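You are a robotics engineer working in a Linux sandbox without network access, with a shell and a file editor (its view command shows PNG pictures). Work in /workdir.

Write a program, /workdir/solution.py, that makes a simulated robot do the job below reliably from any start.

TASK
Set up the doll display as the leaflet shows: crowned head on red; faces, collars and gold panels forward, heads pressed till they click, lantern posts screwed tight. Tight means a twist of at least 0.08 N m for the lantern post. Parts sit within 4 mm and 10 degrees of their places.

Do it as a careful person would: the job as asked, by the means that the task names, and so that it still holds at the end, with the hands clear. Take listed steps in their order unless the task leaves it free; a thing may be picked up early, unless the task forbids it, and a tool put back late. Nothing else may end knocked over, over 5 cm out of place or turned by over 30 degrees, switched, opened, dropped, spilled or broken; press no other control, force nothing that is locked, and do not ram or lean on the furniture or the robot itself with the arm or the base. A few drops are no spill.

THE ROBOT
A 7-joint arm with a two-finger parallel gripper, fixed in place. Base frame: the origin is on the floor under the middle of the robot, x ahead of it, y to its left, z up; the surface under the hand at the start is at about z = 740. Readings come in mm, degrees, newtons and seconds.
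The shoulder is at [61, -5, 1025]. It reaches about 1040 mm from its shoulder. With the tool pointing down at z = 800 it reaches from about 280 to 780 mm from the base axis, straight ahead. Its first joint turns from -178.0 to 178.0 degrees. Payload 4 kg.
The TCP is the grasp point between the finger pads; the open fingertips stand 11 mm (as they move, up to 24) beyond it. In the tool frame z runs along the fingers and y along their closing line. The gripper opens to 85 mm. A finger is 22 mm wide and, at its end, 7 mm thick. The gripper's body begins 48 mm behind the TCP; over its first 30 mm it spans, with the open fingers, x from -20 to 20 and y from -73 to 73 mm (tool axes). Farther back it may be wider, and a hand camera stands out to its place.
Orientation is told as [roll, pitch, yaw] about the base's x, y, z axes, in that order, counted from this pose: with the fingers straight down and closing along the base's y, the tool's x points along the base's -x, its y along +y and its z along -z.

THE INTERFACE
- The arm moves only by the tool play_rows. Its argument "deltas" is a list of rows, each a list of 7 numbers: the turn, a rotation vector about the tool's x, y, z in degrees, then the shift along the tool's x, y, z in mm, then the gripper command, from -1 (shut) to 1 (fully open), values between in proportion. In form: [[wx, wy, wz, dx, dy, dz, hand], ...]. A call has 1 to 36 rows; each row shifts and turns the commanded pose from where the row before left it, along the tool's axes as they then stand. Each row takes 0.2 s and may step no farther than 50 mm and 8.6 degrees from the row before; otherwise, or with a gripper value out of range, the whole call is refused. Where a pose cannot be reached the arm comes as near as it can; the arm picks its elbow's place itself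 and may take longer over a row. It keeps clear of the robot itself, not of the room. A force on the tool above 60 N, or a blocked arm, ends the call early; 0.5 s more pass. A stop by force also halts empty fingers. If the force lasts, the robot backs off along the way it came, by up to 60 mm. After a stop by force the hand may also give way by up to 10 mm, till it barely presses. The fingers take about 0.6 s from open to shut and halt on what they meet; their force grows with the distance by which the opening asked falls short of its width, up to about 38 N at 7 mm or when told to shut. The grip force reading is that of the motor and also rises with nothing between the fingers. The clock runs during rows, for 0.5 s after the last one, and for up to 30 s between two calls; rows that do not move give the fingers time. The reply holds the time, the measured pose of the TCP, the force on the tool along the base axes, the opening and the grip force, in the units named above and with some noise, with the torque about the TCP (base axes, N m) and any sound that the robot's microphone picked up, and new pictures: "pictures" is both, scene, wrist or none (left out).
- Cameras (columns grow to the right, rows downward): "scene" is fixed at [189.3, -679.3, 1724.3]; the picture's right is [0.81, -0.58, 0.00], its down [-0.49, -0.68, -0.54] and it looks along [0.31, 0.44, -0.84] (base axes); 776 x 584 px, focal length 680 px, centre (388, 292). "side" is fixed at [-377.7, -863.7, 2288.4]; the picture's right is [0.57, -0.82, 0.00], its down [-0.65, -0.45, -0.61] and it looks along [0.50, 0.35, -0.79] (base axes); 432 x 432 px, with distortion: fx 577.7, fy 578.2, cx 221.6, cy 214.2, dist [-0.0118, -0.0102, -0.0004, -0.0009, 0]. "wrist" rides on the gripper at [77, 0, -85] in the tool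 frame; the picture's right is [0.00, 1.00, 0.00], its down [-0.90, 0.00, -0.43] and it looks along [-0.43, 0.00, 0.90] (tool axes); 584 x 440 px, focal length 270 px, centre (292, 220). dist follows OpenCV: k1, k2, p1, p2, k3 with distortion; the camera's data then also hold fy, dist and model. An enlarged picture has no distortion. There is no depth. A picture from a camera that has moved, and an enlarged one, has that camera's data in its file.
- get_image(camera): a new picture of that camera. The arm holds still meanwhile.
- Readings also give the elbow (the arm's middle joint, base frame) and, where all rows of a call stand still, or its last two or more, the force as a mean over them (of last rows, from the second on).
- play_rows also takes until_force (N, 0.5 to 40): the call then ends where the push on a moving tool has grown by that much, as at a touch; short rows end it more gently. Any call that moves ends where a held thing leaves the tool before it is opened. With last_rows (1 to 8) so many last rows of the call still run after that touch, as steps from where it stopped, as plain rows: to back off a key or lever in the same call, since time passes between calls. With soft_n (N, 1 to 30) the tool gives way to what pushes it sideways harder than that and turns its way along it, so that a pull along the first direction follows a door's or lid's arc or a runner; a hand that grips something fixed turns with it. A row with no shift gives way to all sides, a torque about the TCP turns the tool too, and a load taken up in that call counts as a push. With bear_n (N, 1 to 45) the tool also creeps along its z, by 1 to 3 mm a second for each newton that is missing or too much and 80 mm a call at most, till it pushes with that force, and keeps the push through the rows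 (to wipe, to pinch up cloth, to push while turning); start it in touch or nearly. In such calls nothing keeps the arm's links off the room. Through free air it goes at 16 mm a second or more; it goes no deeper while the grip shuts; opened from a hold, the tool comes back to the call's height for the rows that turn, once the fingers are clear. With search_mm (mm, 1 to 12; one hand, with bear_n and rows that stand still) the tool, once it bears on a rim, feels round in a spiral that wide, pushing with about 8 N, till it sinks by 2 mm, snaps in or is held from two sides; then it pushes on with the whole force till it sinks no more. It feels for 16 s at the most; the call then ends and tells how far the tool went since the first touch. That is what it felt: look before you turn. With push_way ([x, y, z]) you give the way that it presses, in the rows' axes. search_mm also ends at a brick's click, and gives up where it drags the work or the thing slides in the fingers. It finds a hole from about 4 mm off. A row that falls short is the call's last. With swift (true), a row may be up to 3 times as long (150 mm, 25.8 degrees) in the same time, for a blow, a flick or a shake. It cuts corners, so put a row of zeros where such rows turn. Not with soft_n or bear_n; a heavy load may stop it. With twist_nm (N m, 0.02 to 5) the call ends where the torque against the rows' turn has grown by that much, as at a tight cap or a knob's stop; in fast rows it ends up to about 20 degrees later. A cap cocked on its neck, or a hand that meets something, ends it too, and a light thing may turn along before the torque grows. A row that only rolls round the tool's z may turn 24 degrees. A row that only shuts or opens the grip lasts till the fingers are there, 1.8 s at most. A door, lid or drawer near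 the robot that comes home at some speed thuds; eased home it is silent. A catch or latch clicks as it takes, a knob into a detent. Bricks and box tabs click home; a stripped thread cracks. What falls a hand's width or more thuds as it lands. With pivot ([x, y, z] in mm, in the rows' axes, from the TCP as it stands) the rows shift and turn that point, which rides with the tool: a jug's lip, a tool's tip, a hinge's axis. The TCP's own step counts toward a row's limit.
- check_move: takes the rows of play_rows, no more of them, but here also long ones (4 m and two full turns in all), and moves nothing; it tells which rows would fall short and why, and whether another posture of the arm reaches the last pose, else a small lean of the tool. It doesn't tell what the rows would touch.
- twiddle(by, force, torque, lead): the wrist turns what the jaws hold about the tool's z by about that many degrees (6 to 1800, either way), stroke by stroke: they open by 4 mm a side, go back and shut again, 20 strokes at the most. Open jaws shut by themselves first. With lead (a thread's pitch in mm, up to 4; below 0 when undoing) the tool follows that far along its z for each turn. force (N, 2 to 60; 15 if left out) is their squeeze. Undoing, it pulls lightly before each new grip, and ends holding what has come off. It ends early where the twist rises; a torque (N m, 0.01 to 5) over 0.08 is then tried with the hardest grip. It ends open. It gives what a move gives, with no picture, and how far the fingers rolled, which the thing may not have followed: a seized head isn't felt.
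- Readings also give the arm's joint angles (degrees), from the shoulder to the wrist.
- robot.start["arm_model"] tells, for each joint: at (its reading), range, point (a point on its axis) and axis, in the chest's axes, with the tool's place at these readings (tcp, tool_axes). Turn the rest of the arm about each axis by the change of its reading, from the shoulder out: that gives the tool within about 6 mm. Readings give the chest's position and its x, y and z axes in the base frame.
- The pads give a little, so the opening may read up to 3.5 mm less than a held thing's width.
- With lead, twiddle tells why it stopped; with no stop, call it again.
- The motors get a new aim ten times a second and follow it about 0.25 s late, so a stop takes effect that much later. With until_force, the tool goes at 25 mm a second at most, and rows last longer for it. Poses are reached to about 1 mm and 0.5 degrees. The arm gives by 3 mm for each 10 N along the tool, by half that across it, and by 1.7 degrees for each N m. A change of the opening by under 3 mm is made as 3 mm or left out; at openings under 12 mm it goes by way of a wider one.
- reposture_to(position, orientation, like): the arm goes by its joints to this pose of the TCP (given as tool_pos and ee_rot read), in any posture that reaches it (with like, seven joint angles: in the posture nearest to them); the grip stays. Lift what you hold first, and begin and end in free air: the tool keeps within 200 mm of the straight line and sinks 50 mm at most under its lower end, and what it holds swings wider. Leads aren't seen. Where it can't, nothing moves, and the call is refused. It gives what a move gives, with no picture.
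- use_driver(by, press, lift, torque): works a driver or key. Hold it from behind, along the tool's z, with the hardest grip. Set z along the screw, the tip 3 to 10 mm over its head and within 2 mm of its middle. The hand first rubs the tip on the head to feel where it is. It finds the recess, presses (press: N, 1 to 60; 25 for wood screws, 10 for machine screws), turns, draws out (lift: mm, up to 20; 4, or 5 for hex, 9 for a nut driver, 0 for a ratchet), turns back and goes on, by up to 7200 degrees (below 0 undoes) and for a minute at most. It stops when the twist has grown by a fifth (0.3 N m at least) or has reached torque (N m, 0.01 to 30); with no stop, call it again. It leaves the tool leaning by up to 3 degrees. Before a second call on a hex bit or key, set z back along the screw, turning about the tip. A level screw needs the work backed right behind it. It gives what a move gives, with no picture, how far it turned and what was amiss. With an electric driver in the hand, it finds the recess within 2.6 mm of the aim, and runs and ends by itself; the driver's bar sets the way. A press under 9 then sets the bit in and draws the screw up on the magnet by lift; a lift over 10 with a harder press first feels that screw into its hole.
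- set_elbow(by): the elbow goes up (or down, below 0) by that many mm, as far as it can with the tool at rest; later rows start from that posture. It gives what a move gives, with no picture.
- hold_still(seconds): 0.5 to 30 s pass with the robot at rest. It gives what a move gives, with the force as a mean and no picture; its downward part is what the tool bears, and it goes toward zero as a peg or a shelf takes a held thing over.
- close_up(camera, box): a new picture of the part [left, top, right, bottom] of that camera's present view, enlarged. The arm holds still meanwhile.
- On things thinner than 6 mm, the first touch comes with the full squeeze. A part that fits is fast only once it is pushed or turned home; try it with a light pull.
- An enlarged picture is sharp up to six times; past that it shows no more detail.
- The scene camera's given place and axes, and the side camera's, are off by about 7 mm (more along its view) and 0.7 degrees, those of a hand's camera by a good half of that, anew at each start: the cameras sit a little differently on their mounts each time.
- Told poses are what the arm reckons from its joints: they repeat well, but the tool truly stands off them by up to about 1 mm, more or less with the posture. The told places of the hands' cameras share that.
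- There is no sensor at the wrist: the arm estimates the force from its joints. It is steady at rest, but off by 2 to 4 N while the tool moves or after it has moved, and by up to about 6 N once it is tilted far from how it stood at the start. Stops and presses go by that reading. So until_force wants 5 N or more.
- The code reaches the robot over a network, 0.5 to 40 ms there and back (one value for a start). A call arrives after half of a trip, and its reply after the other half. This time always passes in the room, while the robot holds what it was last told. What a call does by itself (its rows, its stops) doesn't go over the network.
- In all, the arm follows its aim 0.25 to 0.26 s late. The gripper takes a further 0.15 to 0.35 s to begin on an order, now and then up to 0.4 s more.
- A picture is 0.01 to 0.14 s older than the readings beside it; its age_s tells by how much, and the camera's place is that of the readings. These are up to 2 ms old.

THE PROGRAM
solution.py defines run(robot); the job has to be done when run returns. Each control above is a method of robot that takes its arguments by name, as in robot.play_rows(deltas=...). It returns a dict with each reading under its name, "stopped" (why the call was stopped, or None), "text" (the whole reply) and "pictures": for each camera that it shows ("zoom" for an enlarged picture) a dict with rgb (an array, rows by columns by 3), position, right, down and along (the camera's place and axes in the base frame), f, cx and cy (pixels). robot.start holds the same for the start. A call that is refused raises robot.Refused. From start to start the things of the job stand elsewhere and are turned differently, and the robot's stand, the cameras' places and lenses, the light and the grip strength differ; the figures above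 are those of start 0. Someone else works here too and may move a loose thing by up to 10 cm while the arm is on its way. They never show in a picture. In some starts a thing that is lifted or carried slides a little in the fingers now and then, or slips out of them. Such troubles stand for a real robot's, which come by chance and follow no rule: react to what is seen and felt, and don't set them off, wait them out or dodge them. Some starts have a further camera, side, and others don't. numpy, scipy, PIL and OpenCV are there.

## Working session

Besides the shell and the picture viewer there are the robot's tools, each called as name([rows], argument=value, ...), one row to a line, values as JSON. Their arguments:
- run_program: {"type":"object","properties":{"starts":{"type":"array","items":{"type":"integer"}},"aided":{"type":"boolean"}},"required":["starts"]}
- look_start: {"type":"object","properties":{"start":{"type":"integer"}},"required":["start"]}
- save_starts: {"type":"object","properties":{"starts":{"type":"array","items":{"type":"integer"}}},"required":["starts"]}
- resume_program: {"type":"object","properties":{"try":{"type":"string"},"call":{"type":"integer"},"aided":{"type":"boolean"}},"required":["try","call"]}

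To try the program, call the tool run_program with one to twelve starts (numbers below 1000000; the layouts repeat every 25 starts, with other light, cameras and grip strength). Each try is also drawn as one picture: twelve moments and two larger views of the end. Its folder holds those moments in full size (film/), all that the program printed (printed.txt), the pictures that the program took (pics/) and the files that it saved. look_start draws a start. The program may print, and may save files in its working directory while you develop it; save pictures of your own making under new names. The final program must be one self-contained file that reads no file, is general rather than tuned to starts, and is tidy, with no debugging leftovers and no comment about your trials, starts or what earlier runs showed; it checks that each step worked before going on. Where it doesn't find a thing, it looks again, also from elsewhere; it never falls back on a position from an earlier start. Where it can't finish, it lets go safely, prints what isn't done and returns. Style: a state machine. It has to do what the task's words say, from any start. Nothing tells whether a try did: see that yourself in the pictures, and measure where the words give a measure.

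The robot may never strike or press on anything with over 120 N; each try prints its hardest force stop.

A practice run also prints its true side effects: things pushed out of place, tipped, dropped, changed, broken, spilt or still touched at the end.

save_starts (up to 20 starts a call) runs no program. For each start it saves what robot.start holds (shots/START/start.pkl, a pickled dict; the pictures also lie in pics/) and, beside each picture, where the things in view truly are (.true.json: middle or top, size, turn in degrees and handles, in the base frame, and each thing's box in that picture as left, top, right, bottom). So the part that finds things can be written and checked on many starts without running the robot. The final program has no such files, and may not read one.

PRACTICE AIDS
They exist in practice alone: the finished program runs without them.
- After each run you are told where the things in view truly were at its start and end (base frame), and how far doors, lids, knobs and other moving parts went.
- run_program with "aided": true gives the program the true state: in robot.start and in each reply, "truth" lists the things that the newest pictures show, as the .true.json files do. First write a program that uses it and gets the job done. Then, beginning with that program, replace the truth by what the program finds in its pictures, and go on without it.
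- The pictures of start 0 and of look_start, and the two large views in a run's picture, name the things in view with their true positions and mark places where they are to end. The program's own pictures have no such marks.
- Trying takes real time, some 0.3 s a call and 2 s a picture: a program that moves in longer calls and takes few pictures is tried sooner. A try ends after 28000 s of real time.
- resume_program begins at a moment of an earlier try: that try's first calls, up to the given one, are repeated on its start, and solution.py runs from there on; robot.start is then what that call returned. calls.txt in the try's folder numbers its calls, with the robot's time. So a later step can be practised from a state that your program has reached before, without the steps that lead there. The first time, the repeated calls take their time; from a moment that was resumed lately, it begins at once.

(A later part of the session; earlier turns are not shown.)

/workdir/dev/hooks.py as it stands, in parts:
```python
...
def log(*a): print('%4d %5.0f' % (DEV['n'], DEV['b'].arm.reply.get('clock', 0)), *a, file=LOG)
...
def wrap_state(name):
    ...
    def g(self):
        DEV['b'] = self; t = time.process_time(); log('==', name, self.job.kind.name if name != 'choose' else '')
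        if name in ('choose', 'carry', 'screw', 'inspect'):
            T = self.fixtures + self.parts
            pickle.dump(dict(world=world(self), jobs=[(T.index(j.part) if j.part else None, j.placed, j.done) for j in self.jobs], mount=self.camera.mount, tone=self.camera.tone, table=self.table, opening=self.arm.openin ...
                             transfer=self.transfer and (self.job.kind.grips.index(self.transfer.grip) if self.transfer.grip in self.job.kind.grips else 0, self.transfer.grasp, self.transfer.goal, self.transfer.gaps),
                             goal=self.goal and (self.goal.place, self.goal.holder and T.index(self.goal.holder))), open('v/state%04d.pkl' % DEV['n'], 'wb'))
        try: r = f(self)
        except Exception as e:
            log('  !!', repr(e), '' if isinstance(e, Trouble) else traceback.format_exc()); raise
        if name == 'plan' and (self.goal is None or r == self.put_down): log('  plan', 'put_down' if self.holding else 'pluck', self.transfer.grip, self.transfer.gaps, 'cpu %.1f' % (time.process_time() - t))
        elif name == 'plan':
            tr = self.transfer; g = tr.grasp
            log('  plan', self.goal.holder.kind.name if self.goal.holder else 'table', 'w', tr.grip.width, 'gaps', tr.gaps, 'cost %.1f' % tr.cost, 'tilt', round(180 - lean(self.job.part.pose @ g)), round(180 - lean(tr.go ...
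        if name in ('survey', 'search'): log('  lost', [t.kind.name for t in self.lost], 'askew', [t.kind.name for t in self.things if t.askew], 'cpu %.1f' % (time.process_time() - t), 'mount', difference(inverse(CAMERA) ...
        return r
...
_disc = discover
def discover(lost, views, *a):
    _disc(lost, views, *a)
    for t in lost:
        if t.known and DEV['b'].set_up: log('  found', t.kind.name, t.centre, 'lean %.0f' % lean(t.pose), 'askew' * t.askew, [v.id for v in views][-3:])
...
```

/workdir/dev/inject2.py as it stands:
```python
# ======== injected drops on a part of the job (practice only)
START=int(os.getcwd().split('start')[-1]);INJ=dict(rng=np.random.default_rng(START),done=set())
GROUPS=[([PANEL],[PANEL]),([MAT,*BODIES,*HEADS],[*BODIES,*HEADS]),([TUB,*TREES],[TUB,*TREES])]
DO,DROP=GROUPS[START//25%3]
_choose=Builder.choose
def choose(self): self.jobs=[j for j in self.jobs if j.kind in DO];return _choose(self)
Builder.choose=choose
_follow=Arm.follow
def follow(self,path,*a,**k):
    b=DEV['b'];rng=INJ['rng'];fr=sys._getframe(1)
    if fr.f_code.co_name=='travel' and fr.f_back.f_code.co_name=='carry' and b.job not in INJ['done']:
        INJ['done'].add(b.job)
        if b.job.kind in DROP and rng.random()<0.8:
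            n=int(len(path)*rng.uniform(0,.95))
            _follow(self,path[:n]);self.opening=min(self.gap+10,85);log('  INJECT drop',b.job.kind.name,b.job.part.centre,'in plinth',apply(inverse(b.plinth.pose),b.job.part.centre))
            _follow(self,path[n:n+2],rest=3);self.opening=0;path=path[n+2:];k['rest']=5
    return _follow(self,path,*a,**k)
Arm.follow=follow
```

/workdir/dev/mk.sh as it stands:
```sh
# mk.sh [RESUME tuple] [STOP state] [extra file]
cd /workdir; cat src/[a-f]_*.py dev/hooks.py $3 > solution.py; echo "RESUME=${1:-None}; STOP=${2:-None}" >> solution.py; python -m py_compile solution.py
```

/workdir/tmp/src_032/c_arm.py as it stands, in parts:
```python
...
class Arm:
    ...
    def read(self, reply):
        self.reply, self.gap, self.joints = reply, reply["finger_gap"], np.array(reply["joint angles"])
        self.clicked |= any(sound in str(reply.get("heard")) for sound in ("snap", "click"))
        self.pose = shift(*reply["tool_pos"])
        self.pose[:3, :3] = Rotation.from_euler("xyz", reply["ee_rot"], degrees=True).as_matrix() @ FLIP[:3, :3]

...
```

```bash
cd /workdir; cat src/f_task.py
```

```text
# ---------------------------------------------------------------------------- the job

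TOUCH = 7.0             # the force, in N, that counts as a touch
TIGHT = 0.08            # the twist, in N m, at which a post counts as tight
THREAD = 1700.0         # the turn in which a post goes down its stud
MOST_TROUBLES = 9       # with one part, before the job is given up
MOST_STATES = 90        # likewise
MOST_FUMBLES = 3        # troubles in one grasp, before the part is set down and taken anew
# Where a part that has missed its holder is tried next: along the camera's view, and across it.
POKES = ((0, 0), (1.8, 0), (-1.8, 0), (0, 1.6), (0, -1.6), (3.6, 0), (-3.6, 0), (1.8, 1.8), (-1.8, -1.8), (1.8, -1.8), (-1.8, 1.8))
SLOT_POKES = (0, 0.9, -0.9, 1.8, -1.8, 2.7, -2.7)


@dataclass(eq=False)
class Job:
    kind: Kind
    seat: np.ndarray
    part: Thing = None
    placed: bool = False
    done: bool = False
    clicked: bool = False
    turned: float = 0
    troubles: int = 0
    fumbles: int = 0
    states: int = 0

    @property
    def proud(self):
        """How far the part still stands above its seat."""
        return self.kind.proud * (max(0.0, 1 - self.turned / THREAD) if self.kind is POST else not self.clicked)


class Builder:
    """The state machine. Each state is a method that returns the next one."""

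    def __init__(self, robot):
        self.arm = Arm(robot)
        self.camera = Camera(self.arm)
        self.plinth, self.rack, self.block = Thing(PLINTH), Thing(RACK), Thing(BLOCK)
        self.fixtures = [self.plinth, self.rack, self.block, Thing(LEAFLET)]
        self.jobs = [Job(kind, seat) for kind, seat in LEAFLET_ORDER]
        self.parts = [Thing(job.kind) for job in self.jobs if job.kind is not PANEL]
        self.parts += [Thing(PANEL, slot, self.rack) for slot in RACK_SLOTS]
        self.job = self.jobs[0]
        self.table = self.transfer = self.goal = None
        self.last_seen, self.doubted, self.inspected = {}, set(), set()
        self.set_up = False

    def run(self):
        state = self.survey
        while state and self.job.troubles <= MOST_TROUBLES and self.job.states <= MOST_STATES:
            self.job.states += 1
            try:
                state = state()
            except Exception as trouble:
                print(f"{self.job.kind.name}: {trouble}")
                self.job.troubles += 1
                self.job.fumbles += 1
                state = self.recover
        if state:
            self.give_up()
        self.report()

    # ------------------------------------------------------------------------ what is known

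    @property
    def things(self):
        return present(self.fixtures + self.parts)

    @property
    def others(self):
        return [thing for thing in self.things if thing is not self.job.part]

    @property
    def lost(self):
        return [thing for thing in self.fixtures + self.parts if thing.place is None]

    @property
    def holding(self):
        return self.job.part is not None and self.job.part.holder is self.arm

    @property
    def grasp_spent(self):
        return self.holding and self.job.fumbles >= MOST_FUMBLES

    def lose(self, thing):
        self.last_seen[thing] = Thing(thing.kind, thing.pose)
        thing.place = thing.holder = None

    def check_hold(self):
        if self.holding and self.arm.gap < max(self.transfer.grip.width - 6, 3):
            self.lose(self.job.part)
            raise Trouble("it slipped out of the fingers")

    def roadmap(self):
        if self.holding:
            return Roadmap(Obstacles(self.others), self.arm.gap, Thing(self.job.kind, self.job.part.place))
        return Roadmap(Obstacles(self.things), self.arm.opening)

    def travel(self, pose, opening=None):
        """Goes through free air to a pose; the fingers narrow as it sets out, or widen once it is there."""
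        arm = self.arm
        if arm.wound > 110:
            self.unwind()
        arm.opening = min(arm.opening, opening or FULL_GAP)
        arrived = arm.follow(self.roadmap().route(arm.aim, pose), rest=1)
        self.check_hold()
        if not arrived:
            raise Trouble("the arm was stopped on its way")
        if opening and opening > arm.opening:
            arm.set_fingers(opening)
        arm.straighten()

    def unwind(self):
        """Takes the hand high, and the arm by its joints into its plain posture; the wrist is nearly straight there."""
        arm = self.arm
        home = tool_pose([np.clip(heading(arm.pose[:3, 3] - SHOULDER), -45, 75), 8, 92, 0, 25, 0])
        high = shift(*apply(home, (0, 0, -WRIST)) - apply(arm.aim, (0, 0, -WRIST))) @ arm.aim
        for pose in (raised(arm.aim, 80), high, home):
            with contextlib.suppress(Trouble):
                arm.go(pose)
        if arm.pose[2, 3] < 1050:
            raise Trouble("the hand could not be raised")
        arm.reposture(posture(home))

    def view_from(self, poses):
        """A picture from the first of these poses that the arm can get to."""
        for pose in poses:
            if Obstacles(self.others).arm_room(pose, FULL_GAP) >= FREE:
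                self.travel(pose, None if self.holding else FULL_GAP)
                return [self.camera.wide(self.things)]
        return []

    def look_round(self):
        """A picture from where the arm stands; the loose things that it shows to be gone count as lost."""
        view = self.camera.wide(self.things)
        for thing in self.things:
            if thing.holder is None and thing not in self.doubted and is_gone(thing, view, self.things):
                print(f"the {thing.kind.name} has been moved")
                self.doubted.add(thing)
                self.lose(thing)
        return view

    def refresh(self, stand, view):
        """Brings the pose of the plinth, the rack or the block up to date, if the view shows it."""
        if stand and stand.known and sights(stand, [view], self.things, 1):
            if best_fit(stand, [view], self.things, [leeway(stand, 2, 1), leeway(stand, 30, 10)]) < FAIR:
                self.lose(stand)

    def find(self, views, usual, least=GOOD):
        """Looks in the views for what is lost: first for the large things, last for the dark ones.
        least is the quality that a part's fit must have."""
        def rank(thing):
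            return 0 if thing is self.plinth else 1 if thing in self.fixtures else 2 + (thing.kind.colour == "black")

        rack_lost = not self.rack.known
        for order, group in itertools.groupby(sorted(self.lost, key=rank), key=rank):
            discover(list(group), views, self.fixtures + self.parts, self.table, usual, least if order > 1 else GOOD)
        if rack_lost and self.rack.known:
            spin(self.rack, views, self.things, 180)

    # ------------------------------------------------------------------------ finding things

    def survey(self):
        """Looks over the whole table, and calibrates the camera on the plinth."""
        self.unwind()
        views = [view for pose in survey_poses(-5.0 * self.job.troubles) for view in self.view_from([pose])]
        self.table, self.plinth.place = table_outline(views), None
        discover([self.plinth], views, self.fixtures, self.table)
        if not self.plinth.known:
            raise Trouble("the plinth was not found")
        self.adjust_camera(views, 0)
        self.find(views, usual=True)
        for turn_by, tilts in ((-85, (10, 20, 30, 40)), (85, (10, 20, 30, 40)), (0, (35, 20))):
            views += self.view_from(viewpoints(self.plinth.pose[:3, 3], 290, turn_by, tilts))
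        self.adjust_camera(views, 3)
        self.find(views, usual=True)
        self.set_up = True
        self.jobs[-3:] = sorted(self.jobs[-3:], key=lambda job: job.seat[0, 3] * apply(inverse(self.plinth.pose), SHOULDER)[0])
        return self.search if self.lost else self.choose

    def adjust_camera(self, views, least):
        self.camera.mount, self.plinth.pose = calibrate(self.plinth, views, least)
        for view in views:
            view.set_mount(self.camera.mount)

    def search(self):
        """Looks for lost things where they were last, then all over the table."""
        places = [seen.centre * [1, 1, 0] + TABLE_Z * UP for seen in self.last_seen.values()]
        nearby = [poses for place in places for poses in three_sides(place, 360)]
        views = []
        for stations in (nearby, [[pose] for pose in survey_poses(12 - 3 * self.job.troubles)]):
            if self.lost and stations:
                views += [view for poses in stations for view in self.view_from(poses)]
                missing = [part for part in self.parts if part.place is None]
                self.find(views, usual=False, least=SURE)
                for part in missing:
                    self.look_closer(part, views)
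        self.last_seen.clear()
        return self.choose

    def look_closer(self, part, views):
        """Finds how a part lies in enlarged pictures: of the spot where the views show it, or else of the likeliest ones."""
        shown, part.place = copy.copy(part), None
        odd_views = [against_known(view, self.things, self.table) for view in views]
        for spot in [shown.centre] if shown.known else odd_spots(part.kind, odd_views, self.table)[:3]:
            guess = Thing(part.kind, shift(*spot - part.kind.shape.centre))
            closes = [self.camera.zoom(view, guess, (1 if shown.known else 1.5) * part.kind.shape.radius)
                      for poses in three_sides(spot, 270) for view in self.view_from(poses)]
            if len(closes) > 1:
                discover([part], closes, self.fixtures + self.parts, self.table, usual=False)
            if part.known:
                pinpoint(part, closes, self.things)
                return
        part.place, part.askew = shown.place, shown.askew

    # ------------------------------------------------------------------------ taking a part

    def choose(self):
        """Takes up the leaflet's next part; of several like ones, the farthest."""
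        job = next((job for job in self.jobs if not job.done), None)
        if job is None:
            return self.inspect
        self.job = job
        if job.part is None:
            taken = [other.part for other in self.jobs]
            job.part = max((part for part in self.parts if part.kind is job.kind and part not in taken),
                           key=lambda part: np.linalg.norm(part.centre - SHOULDER) if part.known else 0)
        if not (job.part.known and self.plinth.known):
            raise Trouble("it or the plinth was not found")
        return self.verify if job.placed else self.plan

    def stopovers(self):
        """Holders with poses where the part can be set down, to be taken anew."""
        part, kind = self.job.part, self.job.kind
        stand, seats = (self.rack, RACK_SLOTS) if kind is PANEL else (self.block, BLOCK_HOLES)
        if stand.known and kind in (*HEADS, *TREES, PANEL) and not self.grasp_spent:
            filled = [rider.place[:2, 3] for rider in riders_of(stand, self.things)]
            seats = [seat for seat in seats if all(np.linalg.norm(seat[:2, 3] - place) > 20 for place in filled)]
            yield stand, [stand.pose @ seat @ turn("z", yaw) for seat in seats for yaw in range(0, 360, 180 if kind is PANEL else 30)]
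        places = free_spots(part.centre, self.others, self.table)
        for rest in sorted(kind.rests[:4], key=lean):
            if lean(rest) < 135:
                yield None, [shift(*place) @ turn("z", yaw) @ rest for place in places for yaw in range(0, 360, 30)]

    def plan(self):
        """Plans the part's way to its seat; failing that, to a stopover that leads there; failing that, just to a free spot."""
        job, part, kind, others = self.job, self.job.part, self.job.kind, self.others
        seats, held = alike(kind, self.plinth.pose @ job.seat), self.transfer.grip if self.holding else None

        def best(goals, least):
            return next(transfers(part, goals, others, held, least, job.troubles - 1), None)

        def options(least):
            if not self.grasp_spent:
                yield self.plinth, best(seats, least)
            onward = list(seats)
            for holder, poses in self.stopovers():
                untried = poses
                for _ in range(6):
                    if not untried or not (transfer := best(untried, least)):
                        break
                    if next(transfers(Thing(kind, transfer.goal), onward, others, least=least if kind is PANEL else NEAR), None):
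                        yield holder, transfer
                    untried = [pose for pose in untried if max(mismatch(kind, pose, transfer.goal)) > 40]
                onward += [pose for pose in poses if kind is PANEL and lean(pose) < 5]

        for least in (0.1,) if held else (NEAR, 0.1):
            for holder, transfer in options(least):
                if transfer:
                    self.transfer, self.goal = transfer, Thing(kind, transfer.goal)
                    self.goal.hand_over(holder)
                    return self.carry if held else self.approach
        if held:
            return self.put_down
        self.transfer, self.goal = plucking(part, others), None
        if self.transfer is None:
            if part.holder is None:
                self.lose(part)
            raise Trouble("there is no room to grasp it")
        return self.approach

    def approach(self):
        """Goes above the part and looks at it closely."""
        part, expected = self.job.part, self.job.part.pose
        self.travel(raised(expected @ self.transfer.grasp, APPROACH), self.transfer.gaps[0])
        view = self.look_round()
        self.refresh(part.holder, view)
        if not self.last_seen:
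            self.identify(part, view)
        if self.last_seen:
            return self.search
        part.pose = matched(part.kind.period, part.pose, expected)
        distance, angle = mismatch(part.kind, part.pose, expected)
        return self.plan if distance > 2.5 or angle > 4 else self.grip

    def identify(self, part, view):
        """Finds a part's exact pose and which way its front is turned; of a head, also whether it is the right one."""
        others = self.others
        if part.holder is None and not part.askew:
            best_fit(part, [view], others, [leeway(part, 2, 4), leeway(part, 8, 15)])
        close = self.camera.zoom(view, part)
        quality = fit(part, [close], others, leeway(part, 0.7, 1)) if part.askew else pinpoint(part, [close], others)
        for rests in part.kind.rest_groups if quality < SURE and part.holder is None and not part.askew else ():
            rival = Thing(part.kind, part.pose)
            recognise(rival, [close], others, rests, 6)
            if (trial := pinpoint(rival, [close], others)) > 1.1 * quality:
                quality, part.pose = trial, rival.pose
        if quality < GOOD:
            self.lose(part)
< truncated lines 313-372 >
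...ook_round()
        self.refresh(holder, view)
        if self.last_seen:
            return self.search
        seen = grip is BY_FACES or fit_held(part, self.camera.zoom(view, part), self.things, grip) >= FAIR
        self.check_hold()
        if not seen:
            raise Trouble("it could not be made out in the fingers")
        change = np.abs(difference(self.tool_for(self.goal.pose), self.transfer.goal @ self.transfer.grasp))
        if change[:3].max() > 6 or change[3:].max() > 7:
            return self.plan
        return self.slot_in if part.kind is PANEL and holder else self.insert

    def lower(self, home):
        """Lowers the part by touch. True if it comes within this height of its goal."""
        for force in (TOUCH, TOUCH, TOUCH + 5):
            self.arm.go(raised(self.arm.aim, -self.height() - 3), stride=2.5, until_force=force)
            self.check_hold()
            if self.height() < home or abs(self.height() - self.lead) < 1.2:
                break
        return self.height() < home

    def wiggle(self):
        """Works a part that sticks half-way round and to and fro, as it pushes it on."""
        start, angles = self.job.part.pose, np.arange(60, 721, 60)
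        helix = [start @ shift(*apply(turn("z", angle), (1.4, 0, -angle / 160))) @ turn("z", 3 * np.sin(np.radians(angle / 2)))
                 for angle in angles]
        self.arm.follow([self.tool_for(pose) for pose in helix], until_force=2 * TOUCH)
        self.arm.go(self.tool_for(raised(start, self.job.part.pose[2, 3] - start[2, 3] + 1)))

    def insert(self):
        """Sets the part in, and tries nearby where it lands on the rim. One that has gone in part of the way is left to sink."""
        arm, kind, final = self.arm, self.job.kind, self.goal.holder is self.plinth
        along, home = self.goal.pose[:3, 3] - (arm.pose @ self.camera.mount)[:3, 3], kind.proud * final + 2.5
        arm.clicked = False
        for poke in POKES:
            goal = shift(*apply(turn("z", heading(along)), (*poke, 0))) @ self.goal.pose
            arm.settle(raised(self.tool_for(goal), self.lead + 3), stride=10, until_force=2 * TOUCH)
            if not self.lower(home) and self.height() < self.lead - 1.2:
                self.wiggle()
                self.lower(home)
            if self.height() < -2.5 and self.goal.holder and arm.go(raised(arm.aim, -5), stride=2.5, until_force=TOUCH):
                print(f"{kind.name}: it met nothing where its seat is")
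                arm.go(raised(arm.aim, APPROACH), stride=20)
                return self.put_down
            if self.height() < max(home, self.lead - 4.5) or self.goal.holder is None:
                return self.press if kind in HEADS and final else self.release
            arm.go(raised(arm.aim, max(self.lead + 3 - self.height(), 3)), stride=10)
        raise Trouble("it did not go into its place")

    def slot_in(self):
        """Dips a corner of the leaning panel into its slot, slides it to the slot's end and rights it there.
        Held by its faces, the panel is slid on till it swivels in the fingers, and farther after each failure;
        that takes up any error in its swing."""
        arm, part, grip = self.arm, self.job.part, self.transfer.grip
        early, late = (min(5 * self.job.fumbles, 10), 3) if grip is BY_FACES else (0, 0)
        inward = 6 + 1.9 * early

        def swivelled(angle):
            return part.place @ shift(0, 0, grip.height) @ turn("y", angle) @ shift(0, 0, -grip.height)

        def tool(angle, inward, depth, across=0.0, swivel=0.0):
            side = np.sign(angle)
            edge = side * PANEL.shape.bounds[1, 0]
            rim = self.goal.pose @ shift(edge - side * inward, across, self.lead)
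            return rim @ turn("y", angle) @ shift(-edge, 0, -depth) @ inverse(swivelled(side * swivel))

        def righting(angle, across=0.0):
            depth, steepest = min(5, 0.7 * abs(angle)), angle + np.sign(angle) * early
            return [tool(angle, inward, depth, across)] + [
                tool(share * steepest, -1.3, depth, across, early + late * (1 - share)) for share in (1, 0.7, 0.4, 0.01)]

        def has_room(angle):
            obstacles = Obstacles(self.others)
            return self.is_free(tool(angle, inward, -9)) and self.is_free(tool(angle, -6, -7)) and all(
                np.isfinite(strain(pose)) and obstacles.arm_room(pose, arm.gap) > NEAR for pose in righting(angle))

        leans = (side * size for size in (15, 11, 8, 5) for side in sorted((1, -1), key=lambda side: awkwardness(tool(side * size, 6, 0))))
        angle = next(filter(has_room, leans), None)
        if angle is None:
            raise Trouble("there is no room to lean it")
        for across in SLOT_POKES:
            path = righting(angle, across)
            arm.settle(tool(angle, inward, -9, across), stride=10, until_force=2 * TOUCH)
            arm.go(path[0], stride=2.5, until_force=TOUCH)
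            self.check_hold()
            if arm.pose[2, 3] > tool(angle, inward, -4)[2, 3]:
                self.job.fumbles += MOST_FUMBLES * (grip is BY_FACES)
                break
            if arm.pose[2, 3] < path[0][2, 3] + 2:
                arm.follow(path[1:], stride=3, sweep=2)
                part.place = swivelled(np.sign(angle) * (early + late))
                if self.lower(2.5) or self.height() < self.lead - 6:
                    return self.release
                break
        arm.go(raised(arm.aim, HOVER + 5), stride=10)
        raise Trouble("it did not go into its place")

    def bear_down(self, forces):
        """Presses the head that the fingers hold till it clicks, with these forces in turn."""
        for force in forces:
            if not self.arm.clicked:
                self.arm.go(raised(self.arm.aim, -12), stride=1.5, until_force=force)
                self.arm.go(raised(self.arm.aim, 1.5))
        self.job.clicked = self.arm.clicked

    def press(self):
        self.bear_down((18, 24))
        return self.release

    def release(self):
        job, goal = self.job, self.goal
        job.placed, job.turned = goal.holder is self.plinth, 0
        job.part.holder, job.part.place = goal.holder, raised(goal.place, job.proud * job.placed)
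        self.arm.set_fingers(self.transfer.gaps[1])
        self.arm.go(raised(self.arm.aim, APPROACH), stride=20)
        return self.verify if job.placed else self.plan

    def put_down(self):
        """Lays the part on a free spot of the table, to look for it there."""
        arm, part = self.arm, self.job.part
        self.travel(raised(laying(part, arm.gap, free_spots(part.centre, self.others, self.table)[0], self.others), 25))
        arm.go(raised(arm.aim, TABLE_Z + 1 - extent(arm.aim, hand_boxes(arm.gap))[0, 2]), stride=2.5, until_force=TOUCH)
        self.lose(part)
        arm.set_fingers(arm.gap + SLACK)
        arm.go(raised(arm.aim, APPROACH), stride=20)
        return self.search

    def is_seated(self, job, close):
        """Whether a job's part shows in its place, where a head may face any way; None if it does not show.
        If it is off its place, that is noted."""
        part, kind, period = job.part, job.kind, job.kind.period * (job.kind not in HEADS)
        seat = self.plinth.pose @ raised(job.seat, job.proud)
        part.pose = matched(period * (kind not in BODIES), seat, part.pose)
        if kind is PANEL:
            quality = best_fit(part, [close], self.things, [(1, 1.5, 1, 2, 1, 1), (8, 1.5, 5, 2, 7, 1)], raised(seat, 60))
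        else:
            quality = fit(part, [close], self.things, (1.5, 1.5, 2, 2, 2, 4 * (kind.period > 0)))
        if kind in HEADS:
            read_face(part, close, self.things)
        seat = matched(period, seat, part.pose)
        distance, angle = mismatch(kind, part.pose, seat)
        if quality >= FAIR and (distance > (5.5 if kind is PANEL else 3.5) or angle > 8):
            return False
        part.pose = seat
        return True if quality >= FAIR else None

    def verify(self):
        """Looks whether the part sits in its place: from where the hand is, and from the front if that leaves a doubt."""
        job, part, seated = self.job, self.job.part, None

        def judge(view):
            close = self.camera.zoom(view, part)
            if job.kind in BODIES + HEADS:
                spin(part, [close], self.things)
            return self.is_seated(job, close)

        if job.kind not in (*HEADS, PANEL) and not job.troubles:
            view = self.camera.wide(self.things)
            fit(self.plinth, [view], self.things, leeway(self.plinth, 2, 1))
            seated = judge(view)
        for distance, spins in ((250, (0, 60, -60, 120, -120)), (300, (30, -30, 90, -90))):
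            for view in () if seated else self.view_from(front_views(Thing(job.kind, job.seat, self.plinth), distance, spins)):
                self.refresh(self.plinth, view)
                if self.last_seen:
                    return self.search
                seated = judge(view)
        job.placed = bool(seated)
        if seated is None or not seated and job.troubles and job.kind is not PANEL:
            self.lose(part)
        if not seated:
            raise Trouble("it does not sit in its place")
        self.doubted.clear()
        if job.kind is POST:
            return self.screw
        if job.kind in HEADS and (not job.clicked or abs(twist_between(part.place, job.seat)) > 5.5):
            return self.adjust_head
        job.done = True
        return self.choose

    def adjust_head(self):
        """Takes a fresh grasp of a head in its body, turns it toward the front by as much as that allows, and presses it."""
        arm, job, head = self.arm, self.job, self.job.part
        amiss = twist_between(head.place, job.seat)
        goals = ([head.pose @ turn("z", np.clip(amiss, -most, most))] for most in (60, 30, 15))
        transfer = next((transfer for goal in goals for transfer in transfers(head, goal, self.others, variant=job.troubles)), None)
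        if transfer is None:
            raise Trouble("there is no room to grasp it in its place")
        self.travel(raised(head.pose @ transfer.grasp, APPROACH), transfer.gaps[0])
        self.refresh(self.plinth, self.look_round())
        if self.last_seen:
            return self.search
        self.reach_down(head.pose @ transfer.grasp)
        self.pinch(transfer.grip.width)
        head.pose = matched(0, head.pose, transfer.goal)
        arm.go(head.pose @ transfer.grasp, sweep=4)
        arm.clicked = job.clicked
        self.bear_down((18, 24, 30))
        arm.set_fingers(transfer.gaps[1])
        arm.go(raised(arm.aim, APPROACH), stride=20)
        if not job.clicked:
            raise Trouble("it did not click")
        return self.verify

    def screw(self):
        """Turns a post down by its cup, stroke by stroke, till it holds against the fingers."""
        arm, job, post, grip = self.arm, self.job, self.job.part, POST.grips[0]
        pitch, yaws = plan_strokes(post, self.others)
        grasp = grip.tool(yaws[0], pitch)
        self.travel(raised(post.pose @ grasp, APPROACH), grip.width + SLACK)
        self.refresh(self.plinth, self.look_round())
        if self.last_seen:
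            return self.search
        start = raised(post.pose @ grasp, POST.proud / 2 - job.proud)
        angles, sweep = (yaws[0] - yaws[1:], 8.4) if pitch else (yaws[0] - yaws[:0:-3][::-1], 23.0)

        def roll(angles, rest=0):
            """Turns the hand about the post, and tells the twist that it then feels."""
            if not arm.follow([arm.aim @ inverse(grasp) @ turn("z", angle) @ grasp for angle in angles], sweep=sweep, rest=rest):
                raise Trouble("the hand was stopped as it turned")
            return arm.twist(post.centre)

        def holds():
            """Compares the twist in a short stroke with that on the way back. Single readings scatter too much to tell."""
            held = np.mean([roll([-4], rest=2) for _ in range(7)])
            arm.set_fingers(grip.width + SLACK)
            return held - np.mean([roll([4], rest=2) for _ in range(7)]) > TIGHT

        self.reach_down(start)
        for _ in range(int(THREAD / angles[-1]) + 6):
            self.pinch(grip.width)
            if job.turned > THREAD:
                if holds():
                    post.place, job.done = job.seat, True
                    arm.go(raised(start, APPROACH), stride=20)
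                    return self.choose
                self.pinch(grip.width)
            roll(-angles)
            arm.set_fingers(grip.width + SLACK)
            roll(angles)
            arm.settle(start)
            job.turned += angles[-1]
        raise Trouble("it did not get tight")

    # ------------------------------------------------------------------------ troubles, and the end

    def recover(self):
        """Rises clear, and takes the job up again from what is known."""
        if not self.set_up:
            return self.survey
        self.check_hold()
        if not self.holding and self.arm.opening == 0:
            self.arm.set_fingers(self.arm.gap + SLACK)
        self.arm.straighten()
        if self.roadmap().room(self.arm.aim) < FREE and np.isfinite(strain(raised(self.arm.aim, 30))):
            self.arm.go(raised(self.arm.aim, 30), stride=15)
        if self.arm.wound > 45:
            self.unwind()
        needed = self.plinth.known and (self.job.part is None or self.job.part.known)
        return self.choose if needed and not self.last_seen else self.search

    def inspect(self):
        """Looks at the topmost parts of the finished display once more; one that is in doubt is verified anew."""
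        for view in self.view_from(front_views(self.plinth, 400, (0, 60, -60))):
            self.refresh(self.plinth, view)
            for job in self.jobs:
                if job.kind in (*HEADS, GLOBE, *TREES, PANEL) and job not in self.inspected and self.plinth.known:
                    self.inspected.add(job)
                    if not self.is_seated(job, self.camera.zoom(view, job.part)):
                        self.job, job.done = job, False
                        return self.verify
        return None

    def give_up(self):
        """Sets down what the hand holds, if need be right where it is, and withdraws."""
        arm = self.arm
        with contextlib.suppress(Trouble, arm.robot.Refused):
            if self.holding:
                self.put_down()
        with contextlib.suppress(Trouble, arm.robot.Refused):
            if self.holding:
                arm.go(raised(arm.aim, TABLE_Z - self.job.part.centre[2]), stride=4, until_force=TOUCH)
                arm.set_fingers(arm.gap + SLACK)
            arm.go(raised(arm.aim, 60), stride=20)

    def report(self):
        undone = [job.kind.name for job in self.jobs if not job.done]
        print("Not done: " + ", ".join(undone) if undone else "The display is set up.")


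def run(robot):
    Builder(robot).run()
```

```bash
cd /workdir; python - <<'E'
import re
s=open('dev/hooks.py').read()
s=s.replace("def discover(lost, views, *a):\n    _disc(lost, views, *a)","def discover(lost, views, *a, **k):\n    _disc(lost, views, *a, **k)")
s=s.replace("job=self.jobs.index(self.job),","job=self.jobs.index(self.job) if self.job in self.jobs else 0,")
s=s.replace("log('  !!', repr(e), '' if","log('  !!', repr(e)[:300], '' if")
open('dev/hooks.py','w').write(s)
s=open('dev/inject2.py').read()
s=s.replace("def choose(self): self.jobs=[j for j in self.jobs if j.kind in DO];return _choose(self)","def choose(self):\n    self.jobs=[j for j in self.jobs if j.kind in DO]\n    if self.job not in self.jobs: self.job=self.jobs[0]\n    return _choose(self)")
open('dev/inject2.py','w').write(s)
E
bash dev/mk.sh None None dev/inject2.py; sed -n 310,375p src/f_task.py; cat dev/brief.sh dev/from.sh
```

```text
                quality, part.pose = trial, rival.pose
        if quality < GOOD:
            self.lose(part)
        elif part.kind in HEADS and is_crowned(part, close, others) == (part.kind is CAPPED_HEAD):
            other = next(other for other in self.parts if other.kind in HEADS and other is not part)
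            if other.holder is not self.plinth:
                part.holder, part.place, other.holder, other.place = other.holder, other.place, part.holder, part.place
                raise Trouble("it was the other head")

    def reach_down(self, tool):
        """Lowers the open fingers round a part."""
        self.arm.settle(raised(tool, 24), stride=30)
        if not self.arm.go(tool, stride=5, until_force=TOUCH + 2) and self.arm.pose[2, 3] > tool[2, 3] + 2.5:
            raise Trouble("the fingers met something on their way down")

    def pinch(self, width):
        """Shuts the fingers; opens them again unless they close on something of this width."""
        opening = self.arm.opening
        self.arm.set_fingers(0)
        if not -4.5 < self.arm.gap - width < 2.5:
            self.arm.set_fingers(opening)
            raise Trouble("the fingers did not close on it as they should")

    def grip(self):
        """Takes the part, which the pads centre and square between them, and lifts it. A loose part that is missed is sought anew."""
        arm, part, grasp = self.arm, self.job.part, self.transfer.grasp
        try:
            self.reach_down(part.pose @ grasp)
            self.pinch(self.transfer.grip.width)
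        except Trouble:
            arm.go(raised(arm.aim, APPROACH), stride=20)
            if part.holder is None:
                self.lose(part)
            raise
        missed = difference(inverse(arm.pose) @ part.pose @ grasp, np.eye(4))
        part.holder, part.place, part.askew = arm, motion(missed * [1, 0, 1, 0, 1, 0]) @ inverse(grasp), False
        self.job.fumbles = 0 if self.goal else MOST_FUMBLES
        arm.go(raised(arm.aim, APPROACH), stride=25)
        self.check_hold()
        return self.carry if self.goal else self.plan

    # ------------------------------------------------------------------------ setting it in

    @property
    def lead(self):
        """How far above its goal the part meets what is to hold it."""
        return {None: 0, self.rack: 22, self.block: 15}.get(self.goal.holder, self.job.kind.lead)

    def tool_for(self, pose):
        return pose @ inverse(self.job.part.place)

    def height(self):
        return self.job.part.pose[2, 3] - self.goal.pose[2, 3]

    def is_free(self, tool):
        return np.isfinite(strain(tool)) and self.roadmap().room(tool) > NEAR

    def carry(self):
        """Brings the part above its goal, and looks where the holder is and how the part lies in the fingers.
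        A panel that is held by its faces shows only its edge; that is left to touch."""
        part, holder, grip = self.job.part, self.goal.holder, self.transfer.grip
        self.travel(self.tool_for(raised(self.goal.pose, self.lead + HOVER)))
        view = self.look_round()
        self.refresh(holder, view)
        if self.last_seen:
            return self.search
# brief.sh RUN [from] [to] : the log without the routine lines
awk -v a=${2:-0} -v b=${3:-99999} '$1>=a && $1<=b' /workdir/runs/$1/log.txt | grep -v '== \(choose\|plan\|approach\|grip\|carry\|insert\|release\|verify\|recover\)' | grep -v 'play_   F\|set_e\|play_ 9.0\|  fit plinth' | sed -e 's/stopped in row.*//; s/view \[[0-9]*\] moved//; s/q3 .*[0-9]  //; s/Tz [-0-9.]* //; s/  */ /g; s/\[ /[/g; s/play_ //; s/ -\?0\. / 0 /g; s/ -\?0\. / 0 /g' | cut -c1-130
# from.sh RUN pattern [lines] : brief log from the first line matching the pattern
n=$(grep -m1 "$2" /workdir/runs/$1/log.txt | awk '{print $1}'); bash /workdir/dev/brief.sh $1 $n | head -${3:-50}
```

run_program(starts=[375,427], aided=true)

```text
start 375: the program ran to its end; ended at 510 s after 297 calls; force stops 0; side effects: none; picture: runs/034_start375/film.png
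truly, at the start (base frame, mm): doll plinth middle [561.0, -25.0, 768.0], turned -93.0 degrees; screen panel middle [524.0, 215.0, 806.0], turned -91.0 degrees; screen panel middle [574.0, 215.0, 806.0], turned -91.0 degrees; screen panel middle [624.0, 214.0, 806.0], turned -91.0 degrees; rush mat middle [399.0, -148.0, 747.0], turned -124.0 degrees; blue doll body middle [461.0, 369.0, 761.0], turned -107.0 degrees; tree tub middle [471.0, -246.0, 753.0], turned -126.0 degrees; green toy tree middle [642.0, -446.0, 775.0], turned 40.0 degrees; lantern globe middle [743.0, -135.0, 757.0], turned 59.0 degrees; rush mat middle [373.0, 174.0, 747.0], turned -149.0 degrees; red doll body middle [612.0, 368.0, 761.0], turned -112.0 degrees; tree tub middle [379.0, -289.0, 753.0], turned -85.0 degrees; pink toy tree middle [413.0, -52.0, 775.0], turned 61.0 degrees; lantern globe middle [341.0, -32.0, 757.0], turned -2.0 degrees; capped doll head middle [447.0, -441.0, 754.0], turned 18.0 degrees; lantern post middle [643.0, -355.0, 752.0], turned 171.0 degrees
truly, at the end (base frame, mm): doll plinth middle [561.0, -25.0, 768.0], turned -93.0 degrees; screen panel middle [611.0, -117.0, 826.0], turned 67.0 degrees; screen panel middle [633.0, -30.0, 826.0], turned -93.0 degrees; screen panel middle [625.0, 61.0, 827.0], turned -73.0 degrees; rush mat middle [399.0, -148.0, 747.0], turned -124.0 degrees; blue doll body middle [461.0, 368.0, 761.0], turned -107.0 degrees; tree tub middle [471.0, -246.0, 753.0], turned -126.0 degrees; green toy tree middle [642.0, -446.0, 775.0], turned 40.0 degrees; lantern globe middle [743.0, -135.0, 757.0], turned 59.0 degrees; rush mat middle [373.0, 174.0, 747.0], turned -149.0 degrees; red doll body middle [612.0, 368.0, 761.0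], turned -112.0 degrees; tree tub middle [379.0, -289.0, 753.0], turned -85.0 degrees; pink toy tree middle [413.0, -52.0, 775.0], turned 61.0 degrees; lantern globe middle [341.0, -32.0, 757.0], turned -2.0 degrees; capped doll head middle [447.0, -441.0, 754.0], turned 18.0 degrees; lantern post middle [643.0, -355.0, 752.0], turned 171.0 degrees
screen panel: it slipped out of the fingers
the screen panel has been moved
screen panel: there is no room to grasp it
The display is set up.

start 427: the program ran to its end; ended at 462 s after 313 calls; force stops 0; side effects: none; picture: runs/034_start427/film.png
truly, at the start (base frame, mm): doll plinth middle [595.0, 244.0, 768.0], turned 179.0 degrees; screen panel middle [563.0, 456.0, 806.0], turned -109.0 degrees; screen panel middle [610.0, 440.0, 806.0], turned -109.0 degrees; screen panel middle [658.0, 424.0, 806.0], turned -109.0 degrees; rush mat middle [367.0, 215.0, 747.0], turned -6.0 degrees; blue doll body middle [373.0, 325.0, 761.0], turned 78.0 degrees; tree tub middle [378.0, 16.0, 753.0], turned -103.0 degrees; green toy tree middle [528.0, 94.0, 775.0], turned 115.0 degrees; lantern globe middle [408.0, -68.0, 757.0], turned 133.0 degrees; rush mat middle [461.0, 563.0, 747.0], turned -40.0 degrees; red doll body middle [437.0, 425.0, 761.0], turned -9.0 degrees; tree tub middle [415.0, -298.0, 753.0], turned 137.0 degrees; pink toy tree middle [453.0, 9.0, 775.0], turned -34.0 degrees; lantern globe middle [434.0, -181.0, 757.0], turned 45.0 degrees; capped doll head middle [512.0, 26.0, 754.0], turned 51.0 degrees; lantern post middle [609.0, -202.0, 752.0], turned -91.0 degrees
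truly, at the end (base frame, mm): doll plinth middle [595.0, 244.0, 768.0], turned 179.0 degrees; screen panel middle [563.0, 456.0, 806.0], turned -109.0 degrees; screen panel middle [610.0, 440.0, 806.0], turned -109.0 degrees; screen panel middle [658.0, 424.0, 806.0], turned -109.0 degrees; rush mat middle [367.0, 215.0, 747.0], turned -6.0 degrees; blue doll body middle [373.0, 325.0, 761.0], turned 78.0 degrees; tree tub middle [514.0, 306.0, 777.0], turned -24.0 degrees; green toy tree middle [678.0, 301.0, 809.0], turned -157.0 degrees; lantern globe middle [408.0, -68.0, 757.0], turned 133.0 degrees; rush mat middle [461.0, 563.0, 747.0], turned -40.0 degrees; red doll body middle [437.0, 425.0, 761.0], turned -9.0 degrees; tree tub middle [678.0, 301.0, 777.0], turned -162.0 degrees; pink toy tree middle [514.0, 305.0, 809.0], turned 84.0 degrees; lantern globe middle [434.0, -181.0, 757.0], turned 45.0 degrees; capped doll head middle [512.0, 26.0, 754.0], turned 51.0 degrees; lantern post middle [609.0, -202.0, 752.0], turned -91.0 degrees
tub: it slipped out of the fingers
tub: it slipped out of the fingers
the green tree has been moved
green tree: it slipped out of the fingers
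pink tree: it slipped out of the fingers
The display is set up.
```

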